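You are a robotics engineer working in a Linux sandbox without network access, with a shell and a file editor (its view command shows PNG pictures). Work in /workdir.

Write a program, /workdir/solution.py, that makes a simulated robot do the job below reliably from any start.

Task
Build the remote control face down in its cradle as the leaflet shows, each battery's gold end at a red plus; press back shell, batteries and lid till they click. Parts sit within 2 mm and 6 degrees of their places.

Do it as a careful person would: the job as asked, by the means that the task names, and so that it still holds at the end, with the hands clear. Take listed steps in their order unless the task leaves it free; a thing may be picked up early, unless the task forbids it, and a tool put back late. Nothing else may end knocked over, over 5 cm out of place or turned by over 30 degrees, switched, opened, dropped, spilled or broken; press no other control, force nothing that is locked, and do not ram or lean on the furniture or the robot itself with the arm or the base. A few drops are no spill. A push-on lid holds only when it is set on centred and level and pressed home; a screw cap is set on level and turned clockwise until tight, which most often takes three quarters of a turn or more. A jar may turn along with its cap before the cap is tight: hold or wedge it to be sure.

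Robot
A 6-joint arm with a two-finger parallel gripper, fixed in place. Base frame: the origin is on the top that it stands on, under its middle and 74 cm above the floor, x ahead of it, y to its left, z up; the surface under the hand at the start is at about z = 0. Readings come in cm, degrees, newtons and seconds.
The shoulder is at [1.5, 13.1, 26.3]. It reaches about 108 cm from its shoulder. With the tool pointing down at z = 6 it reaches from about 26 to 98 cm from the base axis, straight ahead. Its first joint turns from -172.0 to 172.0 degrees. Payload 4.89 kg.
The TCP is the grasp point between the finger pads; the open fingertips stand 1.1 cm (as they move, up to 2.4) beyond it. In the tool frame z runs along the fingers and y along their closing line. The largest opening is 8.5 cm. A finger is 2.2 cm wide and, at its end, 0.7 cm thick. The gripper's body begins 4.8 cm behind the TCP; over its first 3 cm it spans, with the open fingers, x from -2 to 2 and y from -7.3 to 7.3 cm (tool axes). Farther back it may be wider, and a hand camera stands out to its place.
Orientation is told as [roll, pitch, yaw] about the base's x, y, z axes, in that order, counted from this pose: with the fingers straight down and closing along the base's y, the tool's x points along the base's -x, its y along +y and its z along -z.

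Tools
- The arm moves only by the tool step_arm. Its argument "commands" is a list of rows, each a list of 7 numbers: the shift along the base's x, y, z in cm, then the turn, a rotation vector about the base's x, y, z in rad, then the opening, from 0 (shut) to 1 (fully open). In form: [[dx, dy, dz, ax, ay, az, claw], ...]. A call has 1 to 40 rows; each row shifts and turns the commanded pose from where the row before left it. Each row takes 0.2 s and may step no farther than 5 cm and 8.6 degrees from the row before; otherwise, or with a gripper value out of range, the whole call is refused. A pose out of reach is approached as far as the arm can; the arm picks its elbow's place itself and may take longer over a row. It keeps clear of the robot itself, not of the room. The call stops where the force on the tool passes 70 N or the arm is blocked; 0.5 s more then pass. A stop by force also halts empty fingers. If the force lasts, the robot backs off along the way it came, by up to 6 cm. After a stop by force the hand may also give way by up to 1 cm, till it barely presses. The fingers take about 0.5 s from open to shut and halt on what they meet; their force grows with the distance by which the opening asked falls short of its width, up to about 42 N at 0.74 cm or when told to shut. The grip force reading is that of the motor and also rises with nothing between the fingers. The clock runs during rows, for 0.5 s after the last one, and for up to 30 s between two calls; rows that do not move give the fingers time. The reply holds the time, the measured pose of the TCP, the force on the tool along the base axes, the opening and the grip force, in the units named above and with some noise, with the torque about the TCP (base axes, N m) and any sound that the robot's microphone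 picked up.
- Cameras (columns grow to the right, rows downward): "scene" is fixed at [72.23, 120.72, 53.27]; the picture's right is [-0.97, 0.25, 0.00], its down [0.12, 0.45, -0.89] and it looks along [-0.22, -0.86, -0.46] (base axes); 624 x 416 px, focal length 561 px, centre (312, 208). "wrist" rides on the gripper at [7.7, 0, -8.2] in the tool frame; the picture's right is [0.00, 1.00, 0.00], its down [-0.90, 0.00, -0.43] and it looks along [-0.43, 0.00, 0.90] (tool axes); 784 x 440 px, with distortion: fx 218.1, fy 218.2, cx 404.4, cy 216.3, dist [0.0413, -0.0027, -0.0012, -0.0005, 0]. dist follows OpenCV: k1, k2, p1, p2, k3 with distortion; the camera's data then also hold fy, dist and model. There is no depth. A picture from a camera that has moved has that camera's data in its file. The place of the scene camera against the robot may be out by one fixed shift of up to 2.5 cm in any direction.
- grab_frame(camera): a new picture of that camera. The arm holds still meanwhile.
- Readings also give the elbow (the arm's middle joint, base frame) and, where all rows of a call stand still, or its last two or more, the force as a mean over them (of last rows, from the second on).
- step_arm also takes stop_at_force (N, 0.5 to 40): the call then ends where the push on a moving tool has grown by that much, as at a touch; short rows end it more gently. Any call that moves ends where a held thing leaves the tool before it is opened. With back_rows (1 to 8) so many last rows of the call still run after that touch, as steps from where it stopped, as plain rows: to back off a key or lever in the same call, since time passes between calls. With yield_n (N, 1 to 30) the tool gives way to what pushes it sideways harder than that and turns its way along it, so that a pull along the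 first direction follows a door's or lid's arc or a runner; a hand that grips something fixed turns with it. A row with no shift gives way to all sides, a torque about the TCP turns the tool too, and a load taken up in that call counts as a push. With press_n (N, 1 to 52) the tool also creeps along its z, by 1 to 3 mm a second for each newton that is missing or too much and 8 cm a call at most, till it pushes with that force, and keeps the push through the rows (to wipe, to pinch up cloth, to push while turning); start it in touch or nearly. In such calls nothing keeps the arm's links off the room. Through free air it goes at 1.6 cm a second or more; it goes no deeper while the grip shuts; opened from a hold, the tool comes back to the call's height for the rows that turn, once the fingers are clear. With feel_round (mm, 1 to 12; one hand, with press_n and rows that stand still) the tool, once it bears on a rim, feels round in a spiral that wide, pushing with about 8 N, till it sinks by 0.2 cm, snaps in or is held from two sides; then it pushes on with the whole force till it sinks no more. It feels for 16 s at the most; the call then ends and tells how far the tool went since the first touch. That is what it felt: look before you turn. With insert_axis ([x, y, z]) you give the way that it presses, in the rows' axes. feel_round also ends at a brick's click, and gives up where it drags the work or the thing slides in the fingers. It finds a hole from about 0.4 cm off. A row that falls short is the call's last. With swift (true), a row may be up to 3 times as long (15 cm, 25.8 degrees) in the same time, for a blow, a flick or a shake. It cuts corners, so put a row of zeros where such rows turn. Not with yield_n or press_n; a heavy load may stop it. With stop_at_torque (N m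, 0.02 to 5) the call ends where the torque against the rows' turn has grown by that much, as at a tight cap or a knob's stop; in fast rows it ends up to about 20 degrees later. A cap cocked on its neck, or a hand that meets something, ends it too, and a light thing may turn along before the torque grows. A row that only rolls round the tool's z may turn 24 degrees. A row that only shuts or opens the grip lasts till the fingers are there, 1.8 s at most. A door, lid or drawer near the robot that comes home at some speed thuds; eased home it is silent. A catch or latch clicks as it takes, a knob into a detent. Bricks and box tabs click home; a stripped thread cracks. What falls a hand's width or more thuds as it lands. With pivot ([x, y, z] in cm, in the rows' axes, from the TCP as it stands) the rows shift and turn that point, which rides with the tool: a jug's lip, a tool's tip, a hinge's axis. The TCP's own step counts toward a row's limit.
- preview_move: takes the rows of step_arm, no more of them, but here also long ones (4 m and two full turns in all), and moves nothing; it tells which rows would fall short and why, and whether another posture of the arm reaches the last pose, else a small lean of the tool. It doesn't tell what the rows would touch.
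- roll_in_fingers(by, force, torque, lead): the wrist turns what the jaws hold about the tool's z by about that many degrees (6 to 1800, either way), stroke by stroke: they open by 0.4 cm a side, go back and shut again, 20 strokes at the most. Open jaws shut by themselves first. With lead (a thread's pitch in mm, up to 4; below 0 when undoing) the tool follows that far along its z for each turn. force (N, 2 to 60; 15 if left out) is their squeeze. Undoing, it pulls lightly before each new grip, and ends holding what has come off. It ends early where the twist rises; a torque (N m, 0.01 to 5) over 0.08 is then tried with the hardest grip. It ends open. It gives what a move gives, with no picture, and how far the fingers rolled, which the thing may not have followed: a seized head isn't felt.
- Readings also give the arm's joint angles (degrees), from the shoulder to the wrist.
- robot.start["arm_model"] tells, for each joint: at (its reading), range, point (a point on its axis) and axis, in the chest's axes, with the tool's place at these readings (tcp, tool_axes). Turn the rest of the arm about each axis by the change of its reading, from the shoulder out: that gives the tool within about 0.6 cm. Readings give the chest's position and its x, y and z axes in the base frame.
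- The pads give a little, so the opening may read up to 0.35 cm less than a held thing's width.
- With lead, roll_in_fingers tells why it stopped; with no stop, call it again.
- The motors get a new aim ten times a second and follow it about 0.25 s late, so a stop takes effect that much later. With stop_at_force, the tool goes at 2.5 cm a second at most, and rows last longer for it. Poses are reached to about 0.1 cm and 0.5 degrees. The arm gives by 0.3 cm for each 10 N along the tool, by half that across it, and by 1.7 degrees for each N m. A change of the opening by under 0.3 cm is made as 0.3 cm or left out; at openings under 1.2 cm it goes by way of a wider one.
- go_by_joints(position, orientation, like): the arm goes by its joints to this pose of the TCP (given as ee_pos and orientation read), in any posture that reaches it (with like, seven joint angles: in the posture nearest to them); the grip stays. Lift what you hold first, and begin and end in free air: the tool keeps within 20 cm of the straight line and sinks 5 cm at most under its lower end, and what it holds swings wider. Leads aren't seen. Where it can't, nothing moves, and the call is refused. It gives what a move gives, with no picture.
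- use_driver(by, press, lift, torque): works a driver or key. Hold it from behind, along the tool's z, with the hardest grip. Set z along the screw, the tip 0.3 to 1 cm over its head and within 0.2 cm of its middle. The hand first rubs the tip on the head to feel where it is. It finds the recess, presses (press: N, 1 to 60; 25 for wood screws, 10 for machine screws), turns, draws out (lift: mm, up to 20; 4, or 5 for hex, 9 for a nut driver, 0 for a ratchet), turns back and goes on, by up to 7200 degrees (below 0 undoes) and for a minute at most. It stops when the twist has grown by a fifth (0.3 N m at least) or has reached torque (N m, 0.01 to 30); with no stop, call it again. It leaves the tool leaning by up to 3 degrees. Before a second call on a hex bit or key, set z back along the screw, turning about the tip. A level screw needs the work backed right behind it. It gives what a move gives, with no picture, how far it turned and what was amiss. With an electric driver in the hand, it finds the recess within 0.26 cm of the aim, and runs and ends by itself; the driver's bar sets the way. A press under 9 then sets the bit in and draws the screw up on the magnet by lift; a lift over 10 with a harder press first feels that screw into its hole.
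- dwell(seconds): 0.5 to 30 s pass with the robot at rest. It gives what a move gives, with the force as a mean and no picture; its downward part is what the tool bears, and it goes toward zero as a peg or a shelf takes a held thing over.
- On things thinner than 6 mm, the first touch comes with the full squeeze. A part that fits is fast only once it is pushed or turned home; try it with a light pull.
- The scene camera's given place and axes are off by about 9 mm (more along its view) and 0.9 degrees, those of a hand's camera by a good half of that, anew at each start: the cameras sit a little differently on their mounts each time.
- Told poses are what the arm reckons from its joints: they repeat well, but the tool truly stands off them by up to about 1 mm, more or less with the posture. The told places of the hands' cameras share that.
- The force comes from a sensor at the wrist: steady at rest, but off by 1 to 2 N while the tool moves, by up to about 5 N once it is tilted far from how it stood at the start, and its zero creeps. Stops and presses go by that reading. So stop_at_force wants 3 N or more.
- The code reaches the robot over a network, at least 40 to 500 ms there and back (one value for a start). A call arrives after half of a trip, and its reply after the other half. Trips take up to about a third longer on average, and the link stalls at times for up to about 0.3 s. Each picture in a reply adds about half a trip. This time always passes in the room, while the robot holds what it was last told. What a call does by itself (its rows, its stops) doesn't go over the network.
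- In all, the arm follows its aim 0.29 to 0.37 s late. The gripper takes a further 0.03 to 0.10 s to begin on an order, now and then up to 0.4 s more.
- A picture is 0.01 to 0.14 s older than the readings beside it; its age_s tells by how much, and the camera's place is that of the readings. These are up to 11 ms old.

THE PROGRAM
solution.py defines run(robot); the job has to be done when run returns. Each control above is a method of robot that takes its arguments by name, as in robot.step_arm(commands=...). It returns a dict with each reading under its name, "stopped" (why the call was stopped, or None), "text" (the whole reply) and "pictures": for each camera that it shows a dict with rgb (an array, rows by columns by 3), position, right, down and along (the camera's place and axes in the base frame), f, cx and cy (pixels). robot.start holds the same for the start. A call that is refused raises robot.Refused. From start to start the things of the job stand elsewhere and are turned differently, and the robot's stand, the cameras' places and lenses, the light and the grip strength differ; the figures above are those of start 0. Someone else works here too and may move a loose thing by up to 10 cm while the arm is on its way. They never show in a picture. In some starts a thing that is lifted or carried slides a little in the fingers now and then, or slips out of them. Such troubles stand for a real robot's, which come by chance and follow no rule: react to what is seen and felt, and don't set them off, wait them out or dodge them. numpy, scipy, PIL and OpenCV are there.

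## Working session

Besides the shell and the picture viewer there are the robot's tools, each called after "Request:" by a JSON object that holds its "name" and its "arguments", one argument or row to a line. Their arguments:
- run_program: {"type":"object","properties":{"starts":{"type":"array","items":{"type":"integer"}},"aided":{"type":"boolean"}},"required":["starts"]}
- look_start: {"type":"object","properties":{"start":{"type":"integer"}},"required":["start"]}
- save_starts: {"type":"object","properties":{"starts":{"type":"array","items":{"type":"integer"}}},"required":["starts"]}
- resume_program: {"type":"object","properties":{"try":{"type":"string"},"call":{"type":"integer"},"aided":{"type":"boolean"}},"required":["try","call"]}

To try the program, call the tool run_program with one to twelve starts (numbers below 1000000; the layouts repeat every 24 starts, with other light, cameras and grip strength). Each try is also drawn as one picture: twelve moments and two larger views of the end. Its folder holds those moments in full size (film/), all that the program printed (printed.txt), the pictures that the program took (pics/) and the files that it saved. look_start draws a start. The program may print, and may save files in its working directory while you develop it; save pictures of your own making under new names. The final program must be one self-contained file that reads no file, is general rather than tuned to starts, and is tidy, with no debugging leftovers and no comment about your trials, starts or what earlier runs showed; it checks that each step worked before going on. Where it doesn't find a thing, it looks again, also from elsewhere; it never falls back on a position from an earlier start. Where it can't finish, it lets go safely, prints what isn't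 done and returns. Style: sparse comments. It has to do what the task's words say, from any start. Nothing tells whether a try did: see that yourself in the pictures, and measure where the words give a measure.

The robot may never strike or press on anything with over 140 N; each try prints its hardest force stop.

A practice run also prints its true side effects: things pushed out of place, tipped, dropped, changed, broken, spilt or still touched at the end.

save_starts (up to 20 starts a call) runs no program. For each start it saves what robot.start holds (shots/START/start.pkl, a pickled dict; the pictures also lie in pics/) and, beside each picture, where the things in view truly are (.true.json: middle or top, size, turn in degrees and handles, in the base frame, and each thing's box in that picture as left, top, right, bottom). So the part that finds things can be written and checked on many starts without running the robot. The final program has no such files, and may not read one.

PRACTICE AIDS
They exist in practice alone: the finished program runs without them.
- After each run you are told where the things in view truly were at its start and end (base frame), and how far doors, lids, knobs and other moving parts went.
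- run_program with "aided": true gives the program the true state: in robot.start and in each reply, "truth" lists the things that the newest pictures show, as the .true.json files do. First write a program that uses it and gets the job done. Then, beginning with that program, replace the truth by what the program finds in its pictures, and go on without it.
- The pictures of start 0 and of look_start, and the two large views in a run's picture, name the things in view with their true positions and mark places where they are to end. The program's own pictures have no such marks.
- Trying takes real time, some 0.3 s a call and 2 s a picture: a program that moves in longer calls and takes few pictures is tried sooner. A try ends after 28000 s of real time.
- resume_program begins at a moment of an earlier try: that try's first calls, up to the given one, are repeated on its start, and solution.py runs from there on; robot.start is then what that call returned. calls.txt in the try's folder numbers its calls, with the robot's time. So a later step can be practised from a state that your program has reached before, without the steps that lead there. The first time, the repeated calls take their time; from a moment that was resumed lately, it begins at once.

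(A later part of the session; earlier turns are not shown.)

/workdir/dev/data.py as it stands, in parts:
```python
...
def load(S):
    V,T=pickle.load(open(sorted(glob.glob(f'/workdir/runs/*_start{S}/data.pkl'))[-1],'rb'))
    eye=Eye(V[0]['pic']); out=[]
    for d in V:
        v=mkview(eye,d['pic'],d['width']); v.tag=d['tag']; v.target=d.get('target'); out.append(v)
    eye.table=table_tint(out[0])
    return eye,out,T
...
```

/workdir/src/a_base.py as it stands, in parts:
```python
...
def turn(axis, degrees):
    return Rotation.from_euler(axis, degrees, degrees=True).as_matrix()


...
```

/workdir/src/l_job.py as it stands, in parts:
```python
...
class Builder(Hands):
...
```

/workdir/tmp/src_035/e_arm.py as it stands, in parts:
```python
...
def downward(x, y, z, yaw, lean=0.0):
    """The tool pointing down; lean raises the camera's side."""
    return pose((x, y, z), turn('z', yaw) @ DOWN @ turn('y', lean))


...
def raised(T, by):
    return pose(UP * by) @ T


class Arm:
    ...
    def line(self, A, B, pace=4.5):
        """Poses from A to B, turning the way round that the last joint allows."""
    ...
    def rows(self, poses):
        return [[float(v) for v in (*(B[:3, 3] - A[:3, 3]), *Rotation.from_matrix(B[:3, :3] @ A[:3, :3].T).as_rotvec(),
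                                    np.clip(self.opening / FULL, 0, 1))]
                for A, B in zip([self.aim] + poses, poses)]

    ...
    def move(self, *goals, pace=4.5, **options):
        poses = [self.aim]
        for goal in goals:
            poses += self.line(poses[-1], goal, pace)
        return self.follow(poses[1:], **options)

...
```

```bash
cd /workdir; dev/L 042_start61 | sed -n '/checkpoint rocker/,/checkpoint power/p' | cut -c1-160; echo; dev/L 042_start70 | sed -n '/checkpoint front/,/checkpoint display_f/p' | cut -c1-160;  echo; dev/L 042_start61 | sed -n '/checkpoint back_shell/,/checkpoint first/p' | cut -c1-160 | head -5
```

```text
== checkpoint rocker call 194
inspect rocker .42 (79.94 22.47 .87 y135.6 t140.9) # 13
!near .58 (79.64 22.85 .20 y-48.7 t90.0)
inspect rocker .42 (79.93 22.46 .87 y140.7 t141.9) # 14
shift 12.55 [(78.91 23.55 2.47 y134.0 t122.0) (48.30 35.94 2.56 y36.7 t165.0) (49.18 36.59 .67 y37.3 t67.9)]
take rocker .36 (79.95 22.48 .86 y134.5 t143.8) .02 2.86
ground .44
!TROUBLE the fingers do not get round the rocker
inspect rocker .46 (79.92 22.49 .91 y132.9 t143.3) # 15
shift 13.58 [(79.15 23.33 2.64 y-47.0 t135.0) (51.22 38.12 2.21 y36.7 t125.0) (49.69 36.98 1.38 y36.8 t43.3)]
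take rocker -.17 (79.94 22.49 .84 y-46.5 t144.2) .07 .90
!TROUBLE the rocker has moved
inspect rocker .44 (79.95 22.51 .87 y134.8 t143.4) # 16
!near .60 (79.62 22.85 .20 y-48.7 t90.0)
inspect rocker .44 (79.93 22.49 .94 y135.2 t147.5) # 17
shift 14.27 [(79.68 22.78 2.43 y-46.0 t150.0) (50.99 37.94 2.10 y36.7 t120.0) (49.73 37.01 1.71 y37.8 t53.4)]
take rocker .13 (79.94 22.52 .97 y-28.9 t142.9) .11 5.77
!TROUBLE the rocker has moved
inspect rocker .46 (79.93 22.51 .87 y134.5 t142.8) # 18
drag 1.06 [(79.76 22.68 3.62 y0.0 t180.0) [2.90 -.78 .00]]
touch .08
dragged [2.90 -.84 -.08] None [.40 .20 1.40]
inspect rocker .79 (80.93 21.78 .80 y-102.7 t176.5) # 19
shift 16.96 [(79.93 21.11 2.75 y20.0 t135.0) (51.71 38.16 2.46 y36.7 t120.0) (49.78 37.05 1.84 y103.5 t75.0)]
take rocker .78 (80.90 21.74 .78 y47.3 t180.0) .05 1.04
ground -.24
at grip [-.21 -.05 .26] stopped in row 14: the force on the tool changed by as much as was asked; the commanded pose now lies on the row's line, as far along as
gripped 1.41 1.39 11.70 [-2.40 .10 .40]
inspect rocker .71 (51.35 38.06 -.03 y-48.7 t1.2) # 20
take rocker .68 (51.35 38.05 -.03 y131.1 t0.0) .01 .05
ground .00
at grip [.00 -.05 -.03] None
gripped 3.65 3.70 7.30 [.00 -.60 .00]
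hold .13 [.00 .00 1.18] [-.22 -.03 .00] 3.65 8.00 # 21
!SLID .21 [.01 -9.89 -.01] [.02 .00 -.30] # 22
!TROUBLE the rocker has turned in the fingers
inspect rocker .67 (51.34 38.07 -.04 y-48.8 t0.8) # 23
take rocker .68 (51.35 38.05 -.05 y131.5 t0.0) .02 .22
ground -.02
at grip [.04 .04 .02] None
gripped 3.65 3.70 7.60 [.10 .30 -.20]
lost (-6.82 2.95 3.03 y31.1 t0.0)
!TROUBLE the rocker has slipped out
inspect rocker .29 (51.02 35.51 .83 y-21.3 t167.5) # 24
!near .62 (51.28 35.23 .60 y0.0 t180.0)
inspect rocker .81 (51.11 35.46 .83 y24.2 t178.5) # 25
shift 14.91 [(50.49 34.44 2.46 y58.0 t135.0) (51.29 38.17 2.46 y36.7 t120.0) (49.78 37.05 1.72 y-53.1 t75.0)]
take rocker .73 (51.05 35.32 .83 y-93.7 t180.0) .16 .22
ground .08
at grip [.00 -.04 .05] stopped in row 11: the force on the tool changed by as much as was asked; the commanded pose now lies on the row's line, as far along as 
gripped 1.41 1.44 11.60 [-2.60 -1.50 1.20]
inspect rocker .69 (50.74 37.83 -.01 y-52.5 t0.6) # 26
take rocker .66 (50.73 37.82 -.01 y127.4 t0.0) .01 .02
ground -.03
at grip [.07 -.06 -.02] None
gripped 3.65 3.70 7.80 [.70 .10 .30]
hold .20 [.00 .00 .75] [.04 -.02 .00] 3.65 8.20 # 27 # 28
put (.02 -.01 .88 y-.2 t0.2) .87 [-.40 .00 .30]
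sighted .59 (.03 -.01 .00 y0.1 t0.0) # 29
touch .02
== checkpoint power_key call 441

== checkpoint front_shell call 27
inspect front shell .64 (88.64 45.19 1.57 y41.0 t0.4) # 1
shift 3.11 [(83.13 49.10 3.01 y140.8 t180.0) (40.78 46.38 2.60 y45.1 t175.0) (47.33 47.42 .67 y86.1 t5.0)]
take front shell .43 (88.61 45.14 1.56 y41.0 t0.0) .07 .09
at grip [.00 .02 .03] None
gripped 5.63 5.92 .00 [-.10 .00 .50]
gripped 5.32 5.92 .00 [-.10 -.40 .20]
gripped 4.93 5.92 .00 [.00 -.20 .50]
gripped 4.64 5.92 .10 [.00 -.30 .10]
!TROUBLE the front shell is not held
inspect front shell .61 (89.01 44.78 1.55 y30.5 t1.1) # 2
shift 2.69 [(83.23 48.06 3.16 y180.0 t180.0) (40.81 48.06 2.39 y45.1 t175.0) (47.33 47.42 .40 y55.5 t5.0)]
take front shell .34 (88.95 44.71 1.54 y30.2 t0.0) .10 .24
at grip [.01 -.04 .01] None
gripped 4.93 5.15 .10 [.20 -.40 .30]
gripped 4.51 5.15 .00 [-.20 .40 .30]
gripped 4.25 5.15 .10 [.20 .30 .20]
gripped 3.85 5.15 .00 [-.20 .50 .30]
!TROUBLE the front shell is not held
inspect front shell .61 (89.68 44.47 1.55 y35.3 t0.9) # 3
shift 3.48 [(90.93 38.05 3.27 y60.0 t165.0) (47.00 41.02 2.70 y45.1 t170.0) (47.33 47.42 .54 y20.3 t5.0)]
take front shell .43 (89.65 44.51 1.53 y34.9 t0.0) .05 .37
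ground .59
!TROUBLE the fingers do not get round the front shell
inspect front shell .60 (89.65 44.47 1.56 y35.0 t1.2) # 4
inspect back shell .54 (90.89 37.81 .08 y-1.8 t1.1) # 5
shift 1.70 [(90.80 34.41 2.70 y-179.4 t180.0) (44.96 45.06 2.70 y0.0 t180.0) (47.36 47.46 .05 y-44.9 t0.0)]
take back shell .50 (90.94 37.83 .05 y-1.9 t0.0) .03 .07
at grip [-.01 .02 -.01] None
gripped 5.48 5.48 19.40 [-.90 .80 2.70]
inspect front shell -.13 (96.53 51.27 1.32 y44.8 t46.1) # 6
stock [[filter .76] [circuit b .96] [battery l .92] [front she .26] [back shel .53] [display .88] [display f .49] [key mat .72] [rocker .68] [power key .87] [in
inspect front shell .03 (90.77 57.35 .98 y-136.2 t34.0) # 7
inspect front shell .71 (50.91 53.25 1.53 y-7.3 t0.2) # 8
take front shell .58 (50.92 53.28 1.53 y-7.4 t0.0) .03 .02
at grip [.00 .00 -.02] None
gripped 5.48 5.46 18.80 [.60 .60 1.80]
hold .62 [.00 .02 .13] [-.03 -.02 .00] 5.48 18.80 # 9 # 10
put (.00 -.02 -.03 y0.0 t0.4) -.10 [-.80 .50 2.30]
sighted .79 (.00 .03 .00 y-.2 t0.0) # 11
touch .04
touch .02
touch .00
gauge 10 .00 [.00 -.01 -.08 -.13 .06 -.09] (.00 .01 1.60 y-.0 t0.0)
== checkpoint display_frame call 223

== checkpoint back_shell call 621
inspect back shell .56 (82.06 51.76 .74 y8.7 t15.1) # 46
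shift 2.40 [(82.38 51.29 2.21 y99.0 t165.0) (42.81 42.84 2.87 y45.0 t170.0) (42.92 43.28 1.36 y-45.9 t16.0)]
take back shell .63 (82.06 51.74 .71 y8.8 t15.5) .04 .57
ground .07
```

```bash
cd /workdir; grep -i "short" runs/042_start68/texts.txt | head -4 | cut -c1-220; for r in runs/042*; do echo $r $(grep -c "short" $r/texts.txt) $(grep -o "row [0-9]*: [a-z' ]*;" $r/texts.txt | sed 's/row [0-9]*: //' | sort | uniq -c); done; python3 - <<'E'
import pickle
s=pickle.load(open('/workdir/shots/0/start.pkl','rb')); print(s['arm_model'])
E
dev/P 042_start60:50,51,52 042_start61:13,21,22
```

```text
343 step_arm out of reach, approached as far as the arm can: row 3 (row 3: the arm would meet the robot's body; short by 0.4 cm and 0.0 degrees) ['out of reach, approached as far as the arm can', "joints allow a turn abo
374 step_arm out of reach, approached as far as the arm can: row 3 (row 3: the arm would meet the robot's body; short by 0.4 cm and 0.0 degrees) ['out of reach, approached as far as the arm can', "joints allow a turn abo
runs/042_start60 0 28 the force on the tool changed by as much as was asked;
runs/042_start61 0 31 the force on the tool changed by as much as was asked; 1 the held thing left the tool;
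runs/042_start62 0 23 the force on the tool changed by as much as was asked; 1 the held thing left the tool;
runs/042_start63 0 22 the force on the tool changed by as much as was asked;
runs/042_start66 61 61 the arm would meet the robot's body; 11 the force on the tool changed by as much as was asked;
runs/042_start67 0 80 the force on the tool changed by as much as was asked;
runs/042_start68 2 2 the arm would meet the robot's body; 26 the force on the tool changed by as much as was asked;
runs/042_start70 0 25 the force on the tool changed by as much as was asked;
{'at': [18.87, -1.64, 0.0, 113.09, 111.42, 89.99, 18.89], 'range': [[-170.0, 170.0], [-95.0, 112.0], [0.0, 0.0], [2.0, 164.0], [-66.0, 273.0], [-170.0, 170.0], [-175.0, 175.0]], 'point': [[6.0, 0.0, 0.0], [1.54, 13.06, 0.0], [1.54, 13.06, 0.0], [4.62, 0.27, 42.49], [39.15, 12.07, 28.15], [35.04, 24.09, 28.15], [44.5, 27.32, 18.15]], 'axis': [[0.0, 0.0, 1.0], [-0.3234, 0.9462, 0.0], [0.0, 0.0, 0.0], [-0.3234, 0.9462, 0.0], [0.3234, -0.9462, 0.0], [-0.9462, -0.3234, 0.0004], [-0.0004, 0.0, -1.0]], 'slides': [False, False, False, False, False, False, False], 'tcp': [44.49, 27.32, 3.95], 'tool_axes': [[-1.0, 0.0004, 0.0004], [0.0004, 1.0, 0.0], [-0.0004, 0.0, -1.0]]}
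```

View /workdir/tmp/s.png

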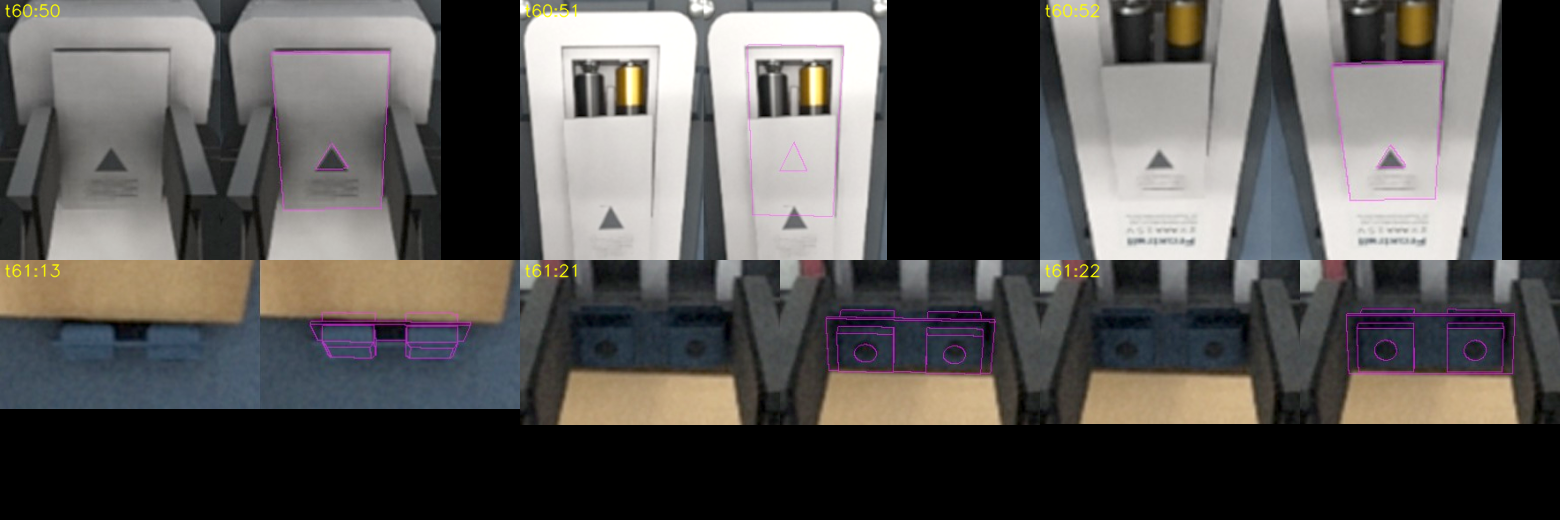

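```bash
cd /workdir; cat > solution.py <<'E'
import sys; sys.path[:0]=['/workdir/src','/workdir/dev']
from ck import *
def run(robot):
    b=Builder(robot); rng=np.random.default_rng(0); out=[]
    b.move(downward(45,10,25,-90))
    n=0
    while n<700:
        r,a=rng.uniform(24,46),rng.uniform(-35,65)
        T=downward(*turn('z',a)@(r,0,rng.uniform(2,7)),rng.uniform(0,360),rng.choice([0,0,0,15,-15,30,-30,45,-45,58]))
        c=T[:3,3]-b.wrist[1]*T[:3,2]
        if np.hypot(*(c-b.shoulder)[:2])<20: continue
        n+=1
        path=b.line(b.aim,raised(T,8)); path=path[len(path)//3::max(len(path)//3,1)][:2]+[raised(T,8),T]
        try: rep=robot.preview_move(commands=b.rows(path))
        except robot.Refused as e: rep={'text':'REFUSED '+str(e)}
        out.append((T,len(path),rep['text']))
        if n<4: print(rep)
    pickle.dump(out,open('prev.pkl','wb'))
E
```

```text
(no output)
```

Request:
{"name": "run_program", "arguments": {
  "starts": [66],
  "aided": true
}}

```text
start 66: the program ran to its end; ended at 53 s after 701 calls; force stops 0; side effects: none; picture: runs/043_start66/film.png
truly, at the start (base frame, cm): front shell middle [56.4, 30.0, 1.6], turned 84.0 degrees; display frame middle [71.7, 24.5, 1.7], turned -138.0 degrees; display middle [66.4, 29.8, 1.7], turned -133.0 degrees; key mat middle [40.4, 25.2, 0.4], turned -17.0 degrees; temperature rocker middle [59.2, 39.6, 0.4], turned -6.0 degrees; power key middle [72.0, 44.6, 0.4], turned -175.0 degrees; infrared window middle [27.1, 19.2, 0.4], turned -103.0 degrees; circuit board middle [38.0, 9.4, 2.1], turned -122.0 degrees; back shell middle [84.1, 37.3, 0.8], turned -79.0 degrees; black battery middle [38.1, 3.2, 1.3], turned -96.0 degrees; black battery middle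 [38.1, -14.5, 0.5], turned -176.0 degrees; battery lid middle [35.4, -0.8, 1.7], turned -120.0 degrees; parts board middle [64.1, 24.7, 0.8], turned -135.0 degrees; parts board middle [32.8, 6.4, 0.8], turned -120.0 degrees; remote control leaflet middle [68.6, -11.9, 13.3], turned -142.0 degrees; clogged filter middle [25.7, -12.3, 0.8], turned -45.0 degrees
truly, at the end (base frame, cm): front shell middle [56.4, 30.0, 1.6], turned 84.0 degrees; display frame middle [71.7, 24.5, 1.7], turned -138.0 degrees; display middle [66.4, 29.8, 1.7], turned -133.0 degrees; key mat middle [40.4, 25.2, 0.4], turned -17.0 degrees; temperature rocker middle [59.2, 39.6, 0.4], turned -6.0 degrees; power key middle [72.0, 44.6, 0.4], turned -175.0 degrees; infrared window middle [27.1, 19.2, 0.4], turned -103.0 degrees; circuit board middle [38.0, 9.4, 2.1], turned -122.0 degrees; back shell middle [84.1, 37.3, 0.8], turned -79.0 degrees; black battery middle [38.1, 3.2, 1.3], turned -96.0 degrees; black battery middle [38.1, -14.5, 0.5], turned -176.0 degrees; battery lid middle [35.4, -0.8, 1.7], turned -120.0 degrees; parts board middle [32.8, 6.4, 0.8], turned -120.0 degrees; parts board middle [64.1, 24.7, 0.8], turned -135.0 degrees; remote control leaflet middle [68.6, -11.9, 13.3], turned -142.0 degrees; clogged filter middle [25.7, -12.3, 0.8], turned -45.0 degrees
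t', 'centre': [68.6, -11.9, 13.3], 'size': [42.0, 19.3, 26.5], 'yaw': -142.0, 'tilt': 0, 'foot_top_z': [0.0, 26.5]}, {'name': 'clogged filter', 'centre': [25.7, -12.3, 0.8], 'size': [16.8, 5.0, 1.6], 'yaw': -45.0, 'tilt': 0, 'foot_top_z': [0.0, 1.6]}], 'pictures': {}}
{'stopped': None, 'text': 'every row is in reach', 'every row is in reach': '', 'truth': [{'name': 'front shell', 'centre': [56.4, 30.0, 1.6], 'size': [5.5, 16.2, 1.2], 'yaw': 84.0, 'tilt': 7, 'foot_top_z': [0.0, 3.2]}, {'name': 'display frame', 'centre': [71.7, 24.5, 1.7], 'size': [4.4, 4.0, 0.4], 'yaw': -138.0, 'tilt': 0, 'foot_top_z': [1.5, 1.9]}, {'name': 'display', 'centre': [66.4, 29.8, 1.7], 'size': [3.9, 3.5, 0.3], 'yaw': -133.0, 'tilt': 0, 'foot_top_z': [1.5, 1.8]}, {'name': 'key mat', 'centre': [40.4, 25.2, 0.4], 'size': [5.0, 5.6, 0.8], 'yaw': -17.0, 'tilt': 0, 'foot_top_z': [0.0, 0.8]}, {'name': 'temperature rocker', 'centre': [59.2, 39.6, 0.4], 'size': [1.4, 3.7, 0.8], 'yaw': -6.0, 'tilt': 0, 'foot_top_z': [0.0, 0.8]}, {'name': 'power key', 'centre': [72.0, 44.6, 0.4], 'size': [1.4, 1.7, 0.8], 'yaw': -175.0, 'tilt': 0, 'foot_top_z': [0.0, 0.8]}, {'name': 'infrared window', 'centre': [27.1, 19.2, 0.4], 'size': [2.9, 0.8, 1.2], 'yaw': -103.0, 'tilt': 90, 'foot_top_z': [0.0, 0.8]}, {'name': 'circuit board', 'centre': [38.0, 9.4, 2.1], 'size': [4.6, 10.9, 1.0], 'yaw': -122.0, 'tilt': 0, 'foot_top_z': [1.6, 2.6]}, {'name': 'back shell', 'centre': [84.1, 37.3, 0.8], 'size': [5.5, 16.2, 1.6], 'yaw': -79.0, 'tilt': 0, 'foot_top_z': [0.0, 1.6]}, {'name': 'black battery', 'centre': [38.1, 3.2, 1.3], 'size': [1.0, 4.4, 1.0], 'yaw': -96.0, 'tilt': 0, 'foot_top_z': [0.8, 1.8]}, {'name': 'black battery', 'centre': [38.1, -14.5, 0.5], 'size': [1.0, 4.4, 1.0], 'yaw': -176.0, 'tilt': 0, 'foot_top_z': [0.0, 1.0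]}, {'name': 'battery lid', 'centre': [35.4, -0.8, 1.7], 'size': [3.1, 5.4, 0.2], 'yaw': -120.0, 'tilt': 0, 'foot_top_z': [1.6, 1.8]}, {'name': 'parts board', 'centre': [32.8, 6.4, 0.8], 'size': [18.4, 20.0, 1.6], 'yaw': -120.0, 'tilt': 0, 'foot_top_z': [0.0, 1.6]}, {'name': 'parts board', 'centre': [64.1, 24.7, 0.8], 'size': [18.4, 20.0, 1.6], 'yaw': -135.0, 'tilt': 0, 'foot_top_z': [0.0, 1.6]}, {'name': 'remote control leaflet', 'centre': [68.6, -11.9, 13.3], 'size': [42.0, 19.3, 26.5], 'yaw': -142.0, 'tilt': 0, 'foot_top_z': [0.0, 26.5]}, {'name': 'clogged filter', 'centre': [25.7, -12.3, 0.8], 'size': [16.8, 5.0, 1.6], 'yaw': -45.0, 'tilt': 0, 'foot_top_z': [0.0, 1.6]}], 'pictures': {}}
```

```bash
cd /workdir; ls; wc -l src/*.py; df -h . | tail -1
```

```text
dev
pics
runs
shots
solution.py
src
start0
tmp
   68 src/a_base.py
  107 src/b_shape.py
  104 src/c_parts.py
  185 src/d_fit.py
   23 src/dev_log.py
  153 src/e_arm.py
  101 src/f_world.py
  177 src/g_find.py
   63 src/h_station.py
  134 src/i_survey.py
  112 src/j_grips.py
  214 src/k_hands.py
  247 src/k_plan.py
  247 src/l_job.py
 1935 total
/dev/vda        252G   13G   69G  16% /
```

```bash
cd /workdir; cat src/a_base.py src/e_arm.py src/f_world.py
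```

```text
"""Builds the remote control in its cradle. Lengths in cm, poses as 4x4 matrices."""
from contextlib import suppress
from functools import cache

import cv2
import numpy as np
from scipy.spatial.transform import Rotation
from dev_log import log, snap, checkpoint, DEBUG, BUILDER  # dev

UP = np.array([0.0, 0.0, 1.0])


def turn(axis, degrees):
    return Rotation.from_euler(axis, degrees, degrees=True).as_matrix()


def pose(p=(0, 0, 0), R=np.eye(3)):
    T = np.eye(4)
    T[:3, :3], T[:3, 3] = R, p
    return T


def flat(x, y, z, yaw=0.0):
    return pose((x, y, z), turn('z', yaw))


def inv(T):
    return pose(-T[:3, :3].T @ T[:3, 3], T[:3, :3].T)


def apply(T, points):
    return np.asarray(points, float) @ T[:3, :3].T + T[:3, 3]


def nudged(T, twist):
    """T after a small shift and turn given in its own axes."""
    return T @ pose(twist[:3], Rotation.from_rotvec(twist[3:]).as_matrix())


def twist_of(T):
    return np.r_[T[:3, 3], Rotation.from_matrix(T[:3, :3]).as_rotvec()]


def adjoint(T):
    R, p = T[:3, :3], T[:3, 3]
    return np.block([[R, np.cross(p, R.T).T], [np.zeros((3, 3)), R]])


def yaw_of(T):
    return np.degrees(np.arctan2(T[1, 0] - T[0, 1], T[0, 0] + T[1, 1]))


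def tilt_of(T):
    return np.degrees(np.arccos(np.clip(T[2, 2], -1, 1)))


def gap(A, B):
    """Distance and angle between two poses."""
    t = twist_of(inv(A) @ B)
    return np.linalg.norm(t[:3]), np.degrees(np.linalg.norm(t[3:]))


def wrap(degrees):
    return (degrees + 180) % 360 - 180


def unit(v):
    return np.asarray(v, float) / np.linalg.norm(v)
from d_fit import *  # dev


# ---------------------------------------------------------------- the arm

DOWN = np.diag([-1.0, 1.0, -1.0])
MOUNT = pose((7.7, 0, -8.115), turn('y', -25.47) @ turn('z', 90))
FULL, HALF_TIP = 8.5, 1.08


class Trouble(Exception):
    """A step did not work out."""


def tip_of(width):
    """How far the fingertips stand beyond the TCP at an opening."""
    return np.sqrt(5.7 ** 2 - (width / 2 - 0.55) ** 2) - 3.21 - max(0.045 - width / 60, 0)


def tip_height(T, width):
    """The height of the fingertips' lowest corner."""
    return apply(T, [(k * HALF_TIP, 0, tip_of(width)) for k in SIDES])[:, 2].min()


def hand_shape(width, spare=0.0, cache={}):
    """Fingers and linkage in the tool's axes, grown by spare."""
    key = round(width, 2), spare
    if key not in cache:
        s, tip, inner = Shape(), tip_of(width), max(width / 2 - spare, 0.001)

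        def section(k, half, outer, near=inner):
            return rect(2 * (half + spare), outer + spare - near, 0, k * (near + outer + spare) / 2)

        for k in SIDES:
            s.prism(section(k, 1.1, width / 2 + 1.2), tip - 3.8, tip, 'black', top=section(k, 1.1, width / 2 + 0.68))
            s.prism(section(k, 1.9, width / 2 + 3.1), tip - 6.2, tip - 3.8, 'black',
                    top=section(k, 1.2, width / 2 + 1.5))
        cache[key] = s.box(4 + 2 * spare, width + 6.4 + 2 * spare, 0, 0, -9, tip - 6.2, 'black').done()
    return cache[key]


def swing_and_yaw(T):
    """A tool's pose as its lean from straight down (a rotation vector) and its turn about itself."""
    axis = np.cross(-UP, T[:3, 2])
    swing = axis / max(np.linalg.norm(axis), 1e-9) * np.arccos(np.clip(-T[2, 2], -1, 1))
    return swing, yaw_of(Rotation.from_rotvec(-swing).as_matrix() @ T[:3, :3] @ DOWN)


def downward(x, y, z, yaw, lean=0.0):
    """The tool pointing down; lean raises the camera's side."""
    return pose((x, y, z), turn('z', yaw) @ DOWN @ turn('y', lean))


def backed(T, by):
    return T @ pose((0, 0, -by))


def raised(T, by):
    return pose(UP * by) @ T


class Arm:
    def __init__(self, robot):
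        self.robot, self.reply = robot, robot.start
        model = robot.start['arm_model']
        point, axis = np.array(model['point']), np.array(model['axis'])
        plain = point - np.outer(point @ axis[1], axis[1])
        self.shoulder = point[0] + robot.start['chest position']
        self.side = (point[6] - point[0]) @ axis[1]
        self.links = np.linalg.norm(plain[3] - plain[1]), np.linalg.norm(plain[4] - plain[3])
        self.wrist = np.linalg.norm(plain[6, :2] - plain[5, :2]), point[5, 2] - model['tcp'][2]
        self.bias, self.clicked = np.zeros(3), False
        self.aim, self.opening = self.tool, self.width
        self.eye = Eye(robot.start['pictures']['wrist'])

    @property
    def tool(self):
        return pose(self.reply['ee_pos'] + self.bias, turn('xyz', self.reply['orientation']) @ DOWN)

    @property
    def width(self):
        return self.reply['width']

    def posture(self, T):
        """First and last joint angle and the wrist's points for a pose, or None where it is out of reach."""
        centre = T[:3, 3] - self.wrist[1] * T[:3, 2]
        x, y, _ = centre - self.shoulder
        if np.hypot(x, y) < 24 or np.hypot(*T[:2, 3]) < 26:
            return None
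        first = np.arctan2(y, x) - np.arcsin(self.side / np.hypot(x, y))
        left = np.array([-np.sin(first), np.cos(first), 0])
        inward = unit(np.cross(left, T[:3, 2]))
        bend = centre + self.wrist[0] * inward
        end = bend - self.side * left
        last = np.degrees(np.arctan2(-inward @ T[:3, 1], inward @ T[:3, 0]))
        arm = end - self.shoulder
        if not 14.5 + 0.22 * max(arm[2], 0) < np.linalg.norm(arm) < sum(self.links) - 0.8 or abs(last) > 172:
            return None
        return np.degrees(first), last, np.array([centre, bend, end, end - 2.5 * left])

    def line(self, A, B, pace=4.5):
        """Poses from A to B, turning the way round that the last joint allows."""
        (s0, y0), (s1, y1) = swing_and_yaw(A), swing_and_yaw(B)
        spin = wrap(y1 - y0)
        a, b = self.posture(A), self.posture(B)
        if a and b:
            spin += 360 * round(((b[0] - b[1]) - (a[0] - a[1]) - spin) / 360)
        angle = abs(spin) + np.degrees(np.linalg.norm(s1 - s0))
        n = int(max(np.linalg.norm(B[:3, 3] - A[:3, 3]) / pace, angle / 8)) + 1
        return [pose(A[:3, 3] + t * (B[:3, 3] - A[:3, 3]),
                     Rotation.from_rotvec(s0 + t * (s1 - s0)).as_matrix() @ turn('z', y0 + t * spin) @ DOWN)
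                for t in np.arange(1, n + 1) / n]

    def rows(self, poses):
        return [[float(v) for v in (*(B[:3, 3] - A[:3, 3]), *Rotation.from_matrix(B[:3, :3] @ A[:3, :3].T).as_rotvec(),
                                    np.clip(self.opening / FULL, 0, 1))]
                for A, B in zip([self.aim] + poses, poses)]

    def follow(self, poses, rest=1, **options):
        """Runs through the poses; tells whether the tool arrived unhindered."""
        rows = self.rows(poses + poses[-1:] * rest)
        for i in range(0, len(rows), 40):
            self.reply = self.robot.step_arm(commands=rows[i:i + 40], **options)
            self.clicked |= any(sound in str(self.reply.get('heard')) for sound in ('snap', 'click'))
            if 'heard' in self.reply: log('heard', self.reply['heard'])  # dev
            self.aim = poses[min(i + 39, len(poses) - 1)]
            short = 'short' in self.reply['text'] or gap(self.aim, self.tool)[0] > 2.5
            if self.reply['stopped'] or short:
                self.aim = self.tool
                return False
        if rest and np.linalg.norm(self.reply['ft_force']) < 4:
            self.aim = nudged(self.aim, 0.5 * twist_of(inv(self.aim) @ self.tool))
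        return True

    def move(self, *goals, pace=4.5, **options):
        poses = [self.aim]
        for goal in goals:
            poses += self.line(poses[-1], goal, pace)
        return self.follow(poses[1:], **options)

    def grip(self, opening):
        self.opening = opening
        self.follow([self.aim] * 3, rest=0)
        return self.width

    def look(self):
        picture = self.robot.grab_frame(camera='wrist')['pictures']['wrist']
        view = View(self.eye, picture)
        view.tool, view.width = view.told @ inv(MOUNT), self.width
        view.hand = [(hand_shape(self.width, 0.15), view.tool)]
        change = 0.5 * (view.tool[:3, 3] - self.tool[:3, 3])
        self.bias = self.bias + change
        return view
from e_arm import *  # dev


# ---------------------------------------------------------------- moving about the station

HIGH = 4.5


def hand_balls(width):
    """Centres and radii of balls that cover the hand, in the tool's axes."""
    tip = tip_of(width)
    pairs = [(0, width / 2 + 0.35, tip - 0.9, 1.3), (0, width / 2 + 0.7, tip - 3, 1.4),
             (0, width / 2 + 1.3, tip - 6, 2.2), (0, 4.6, -8.5, 2.6)]
    return np.array([(x, k * y, z, r) for x, y, z, r in pairs for k in SIDES]
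                    + [(0, 0, -11, 4.2), (0, 0, -17, 4.2), (-4.4, 0, -11, 2.8), (8.4, 0, -9.8, 2.2)])


class Relief:
    """The heights of all that is known round a spot."""

    def __init__(self, bodies, spot, half=14, scale=10):
        self.spot, self.scale, self.n = spot, scale, int(half * scale)
        far, n = 600.0, self.n
        back = inv(pose((*spot[:2], far), np.diag([1.0, -1, -1])))
        near = render([(s, back @ T) for s, T in bodies], far * scale, np.array([n, n]), (2 * n + 1, 2 * n + 1))[1]
        self.heights, self.grown = np.maximum(far - 1 / np.maximum(near, 0.5 / far), 0), {}

    def under(self, points, margin=0.1):
        """The greatest height within margin of each point."""
        if margin not in self.grown:
            k = 2 * round(margin * self.scale) + 1
            self.grown[margin] = cv2.dilate(self.heights, cv2.getStructuringElement(cv2.MORPH_ELLIPSE, (k, k)))
        q = np.clip(np.round((points[..., :2] - self.spot[:2]) * (1, -1) * self.scale) + self.n, 0, 2 * self.n).astype(int)
        return self.grown[margin][q[..., 1], q[..., 0]]

    def clearance(self, points, margin=0.1):
        return (points[..., 2] - self.under(points, margin)).min()


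class Mover(Arm):
    """The arm, keeping clear of the leaflets and of what lies on the table."""

    def __init__(self, robot):
        super().__init__(robot)
        self.leaflets, self.load = [], np.zeros((0, 4))
        self.home = np.array([55.0, 5.0, 40.0])

    def room(self, T, width=None):
        """Least distance of hand, load and wrist from the leaflets; below 0 also where the pose is out of reach."""
        posture = self.posture(T)
        if not posture:
            return -1.0
        balls = np.vstack([hand_balls(self.opening if width is None else width), self.load])
        points = np.vstack([apply(T, balls[:, :3]), posture[2]])
        radii = np.r_[balls[:, 3], np.full(len(posture[2]), 5.0)]
        least = min((points[:, 2] - radii)[6:12].min() + 1, posture[2][:, 2].min() - 7)
        for P in self.leaflets:
            q = apply(inv(P @ pose(R=turn('x', SLOPE))), points)
            away = q - np.clip(q, (-22, -5, -14), (22, 30.6, 0))
            least = min(least, (np.linalg.norm(away, axis=1) - radii).min())
        return least

    def lowest(self, T):
        balls = np.vstack([hand_balls(self.opening), self.load])
        return (apply(T, balls[:, :3])[:, 2] - balls[:, 3]).min()

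    def travel(self, goal):
        """Goes through free air, by way of home as far as that is needed."""
        for attempt in range(3):
            ends = [self.aim, goal]
            room = min(2.0, *(self.room(T) - 0.05 for T in ends))
            floor = min(HIGH, *(self.lowest(T) - 0.05 for T in ends))
            for share in (0, 0.08, 0.2, 0.4, 0.7, 1)[2 * attempt:]:
                via = [pose(T[:3, 3] + share * (self.home - T[:3, 3]), T[:3, :3]) for T in ends]
                stops = [self.aim, *via, goal] if share else ends
                path = [T for A, B in zip(stops, stops[1:]) for T in self.line(A, B)]
                if all(self.room(T) > room and self.lowest(T) > floor for T in path):
                    break
            else:
                raise Trouble('no free way for the arm')
            if self.follow(path):
                return
        raise Trouble('the arm did not get to where it was sent')

    def stance(self, place, target, yaw):
        """A free pose of the tool from which the camera, at about that place, sees the target."""
        for shift in (0, 2, 4, 7, 11, 16):
            at = place + shift * unit(self.home - place)
            for spin in (0, 30, -30, 60, -60, 180, 90, -90, 135, -135):
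                ahead, _, below = turn('z', -yaw - spin) @ (target - at)
                for tip in (0, -10, 10, -22):
                    T = downward(0, 0, 0, yaw + spin, 9 - np.degrees(np.arctan2(ahead, -below)) + tip)
                    T[:3, 3] = at - T[:3, :3] @ MOUNT[:3, 3]
                    x, _, z = apply(inv(T @ MOUNT), target)
                    if abs(x) < 0.8 * z and T[2, 2] < -0.7 and self.room(T) > 2 and self.lowest(T) > HIGH - 1:
                        return T
        raise Trouble('no place to look from')

    def look_at(self, target, yaw, back=0.0, side=0.0, height=13.5):
        self.travel(self.stance(target + turn('z', yaw) @ (-back, side, height), target, yaw))
        return self.look()
```

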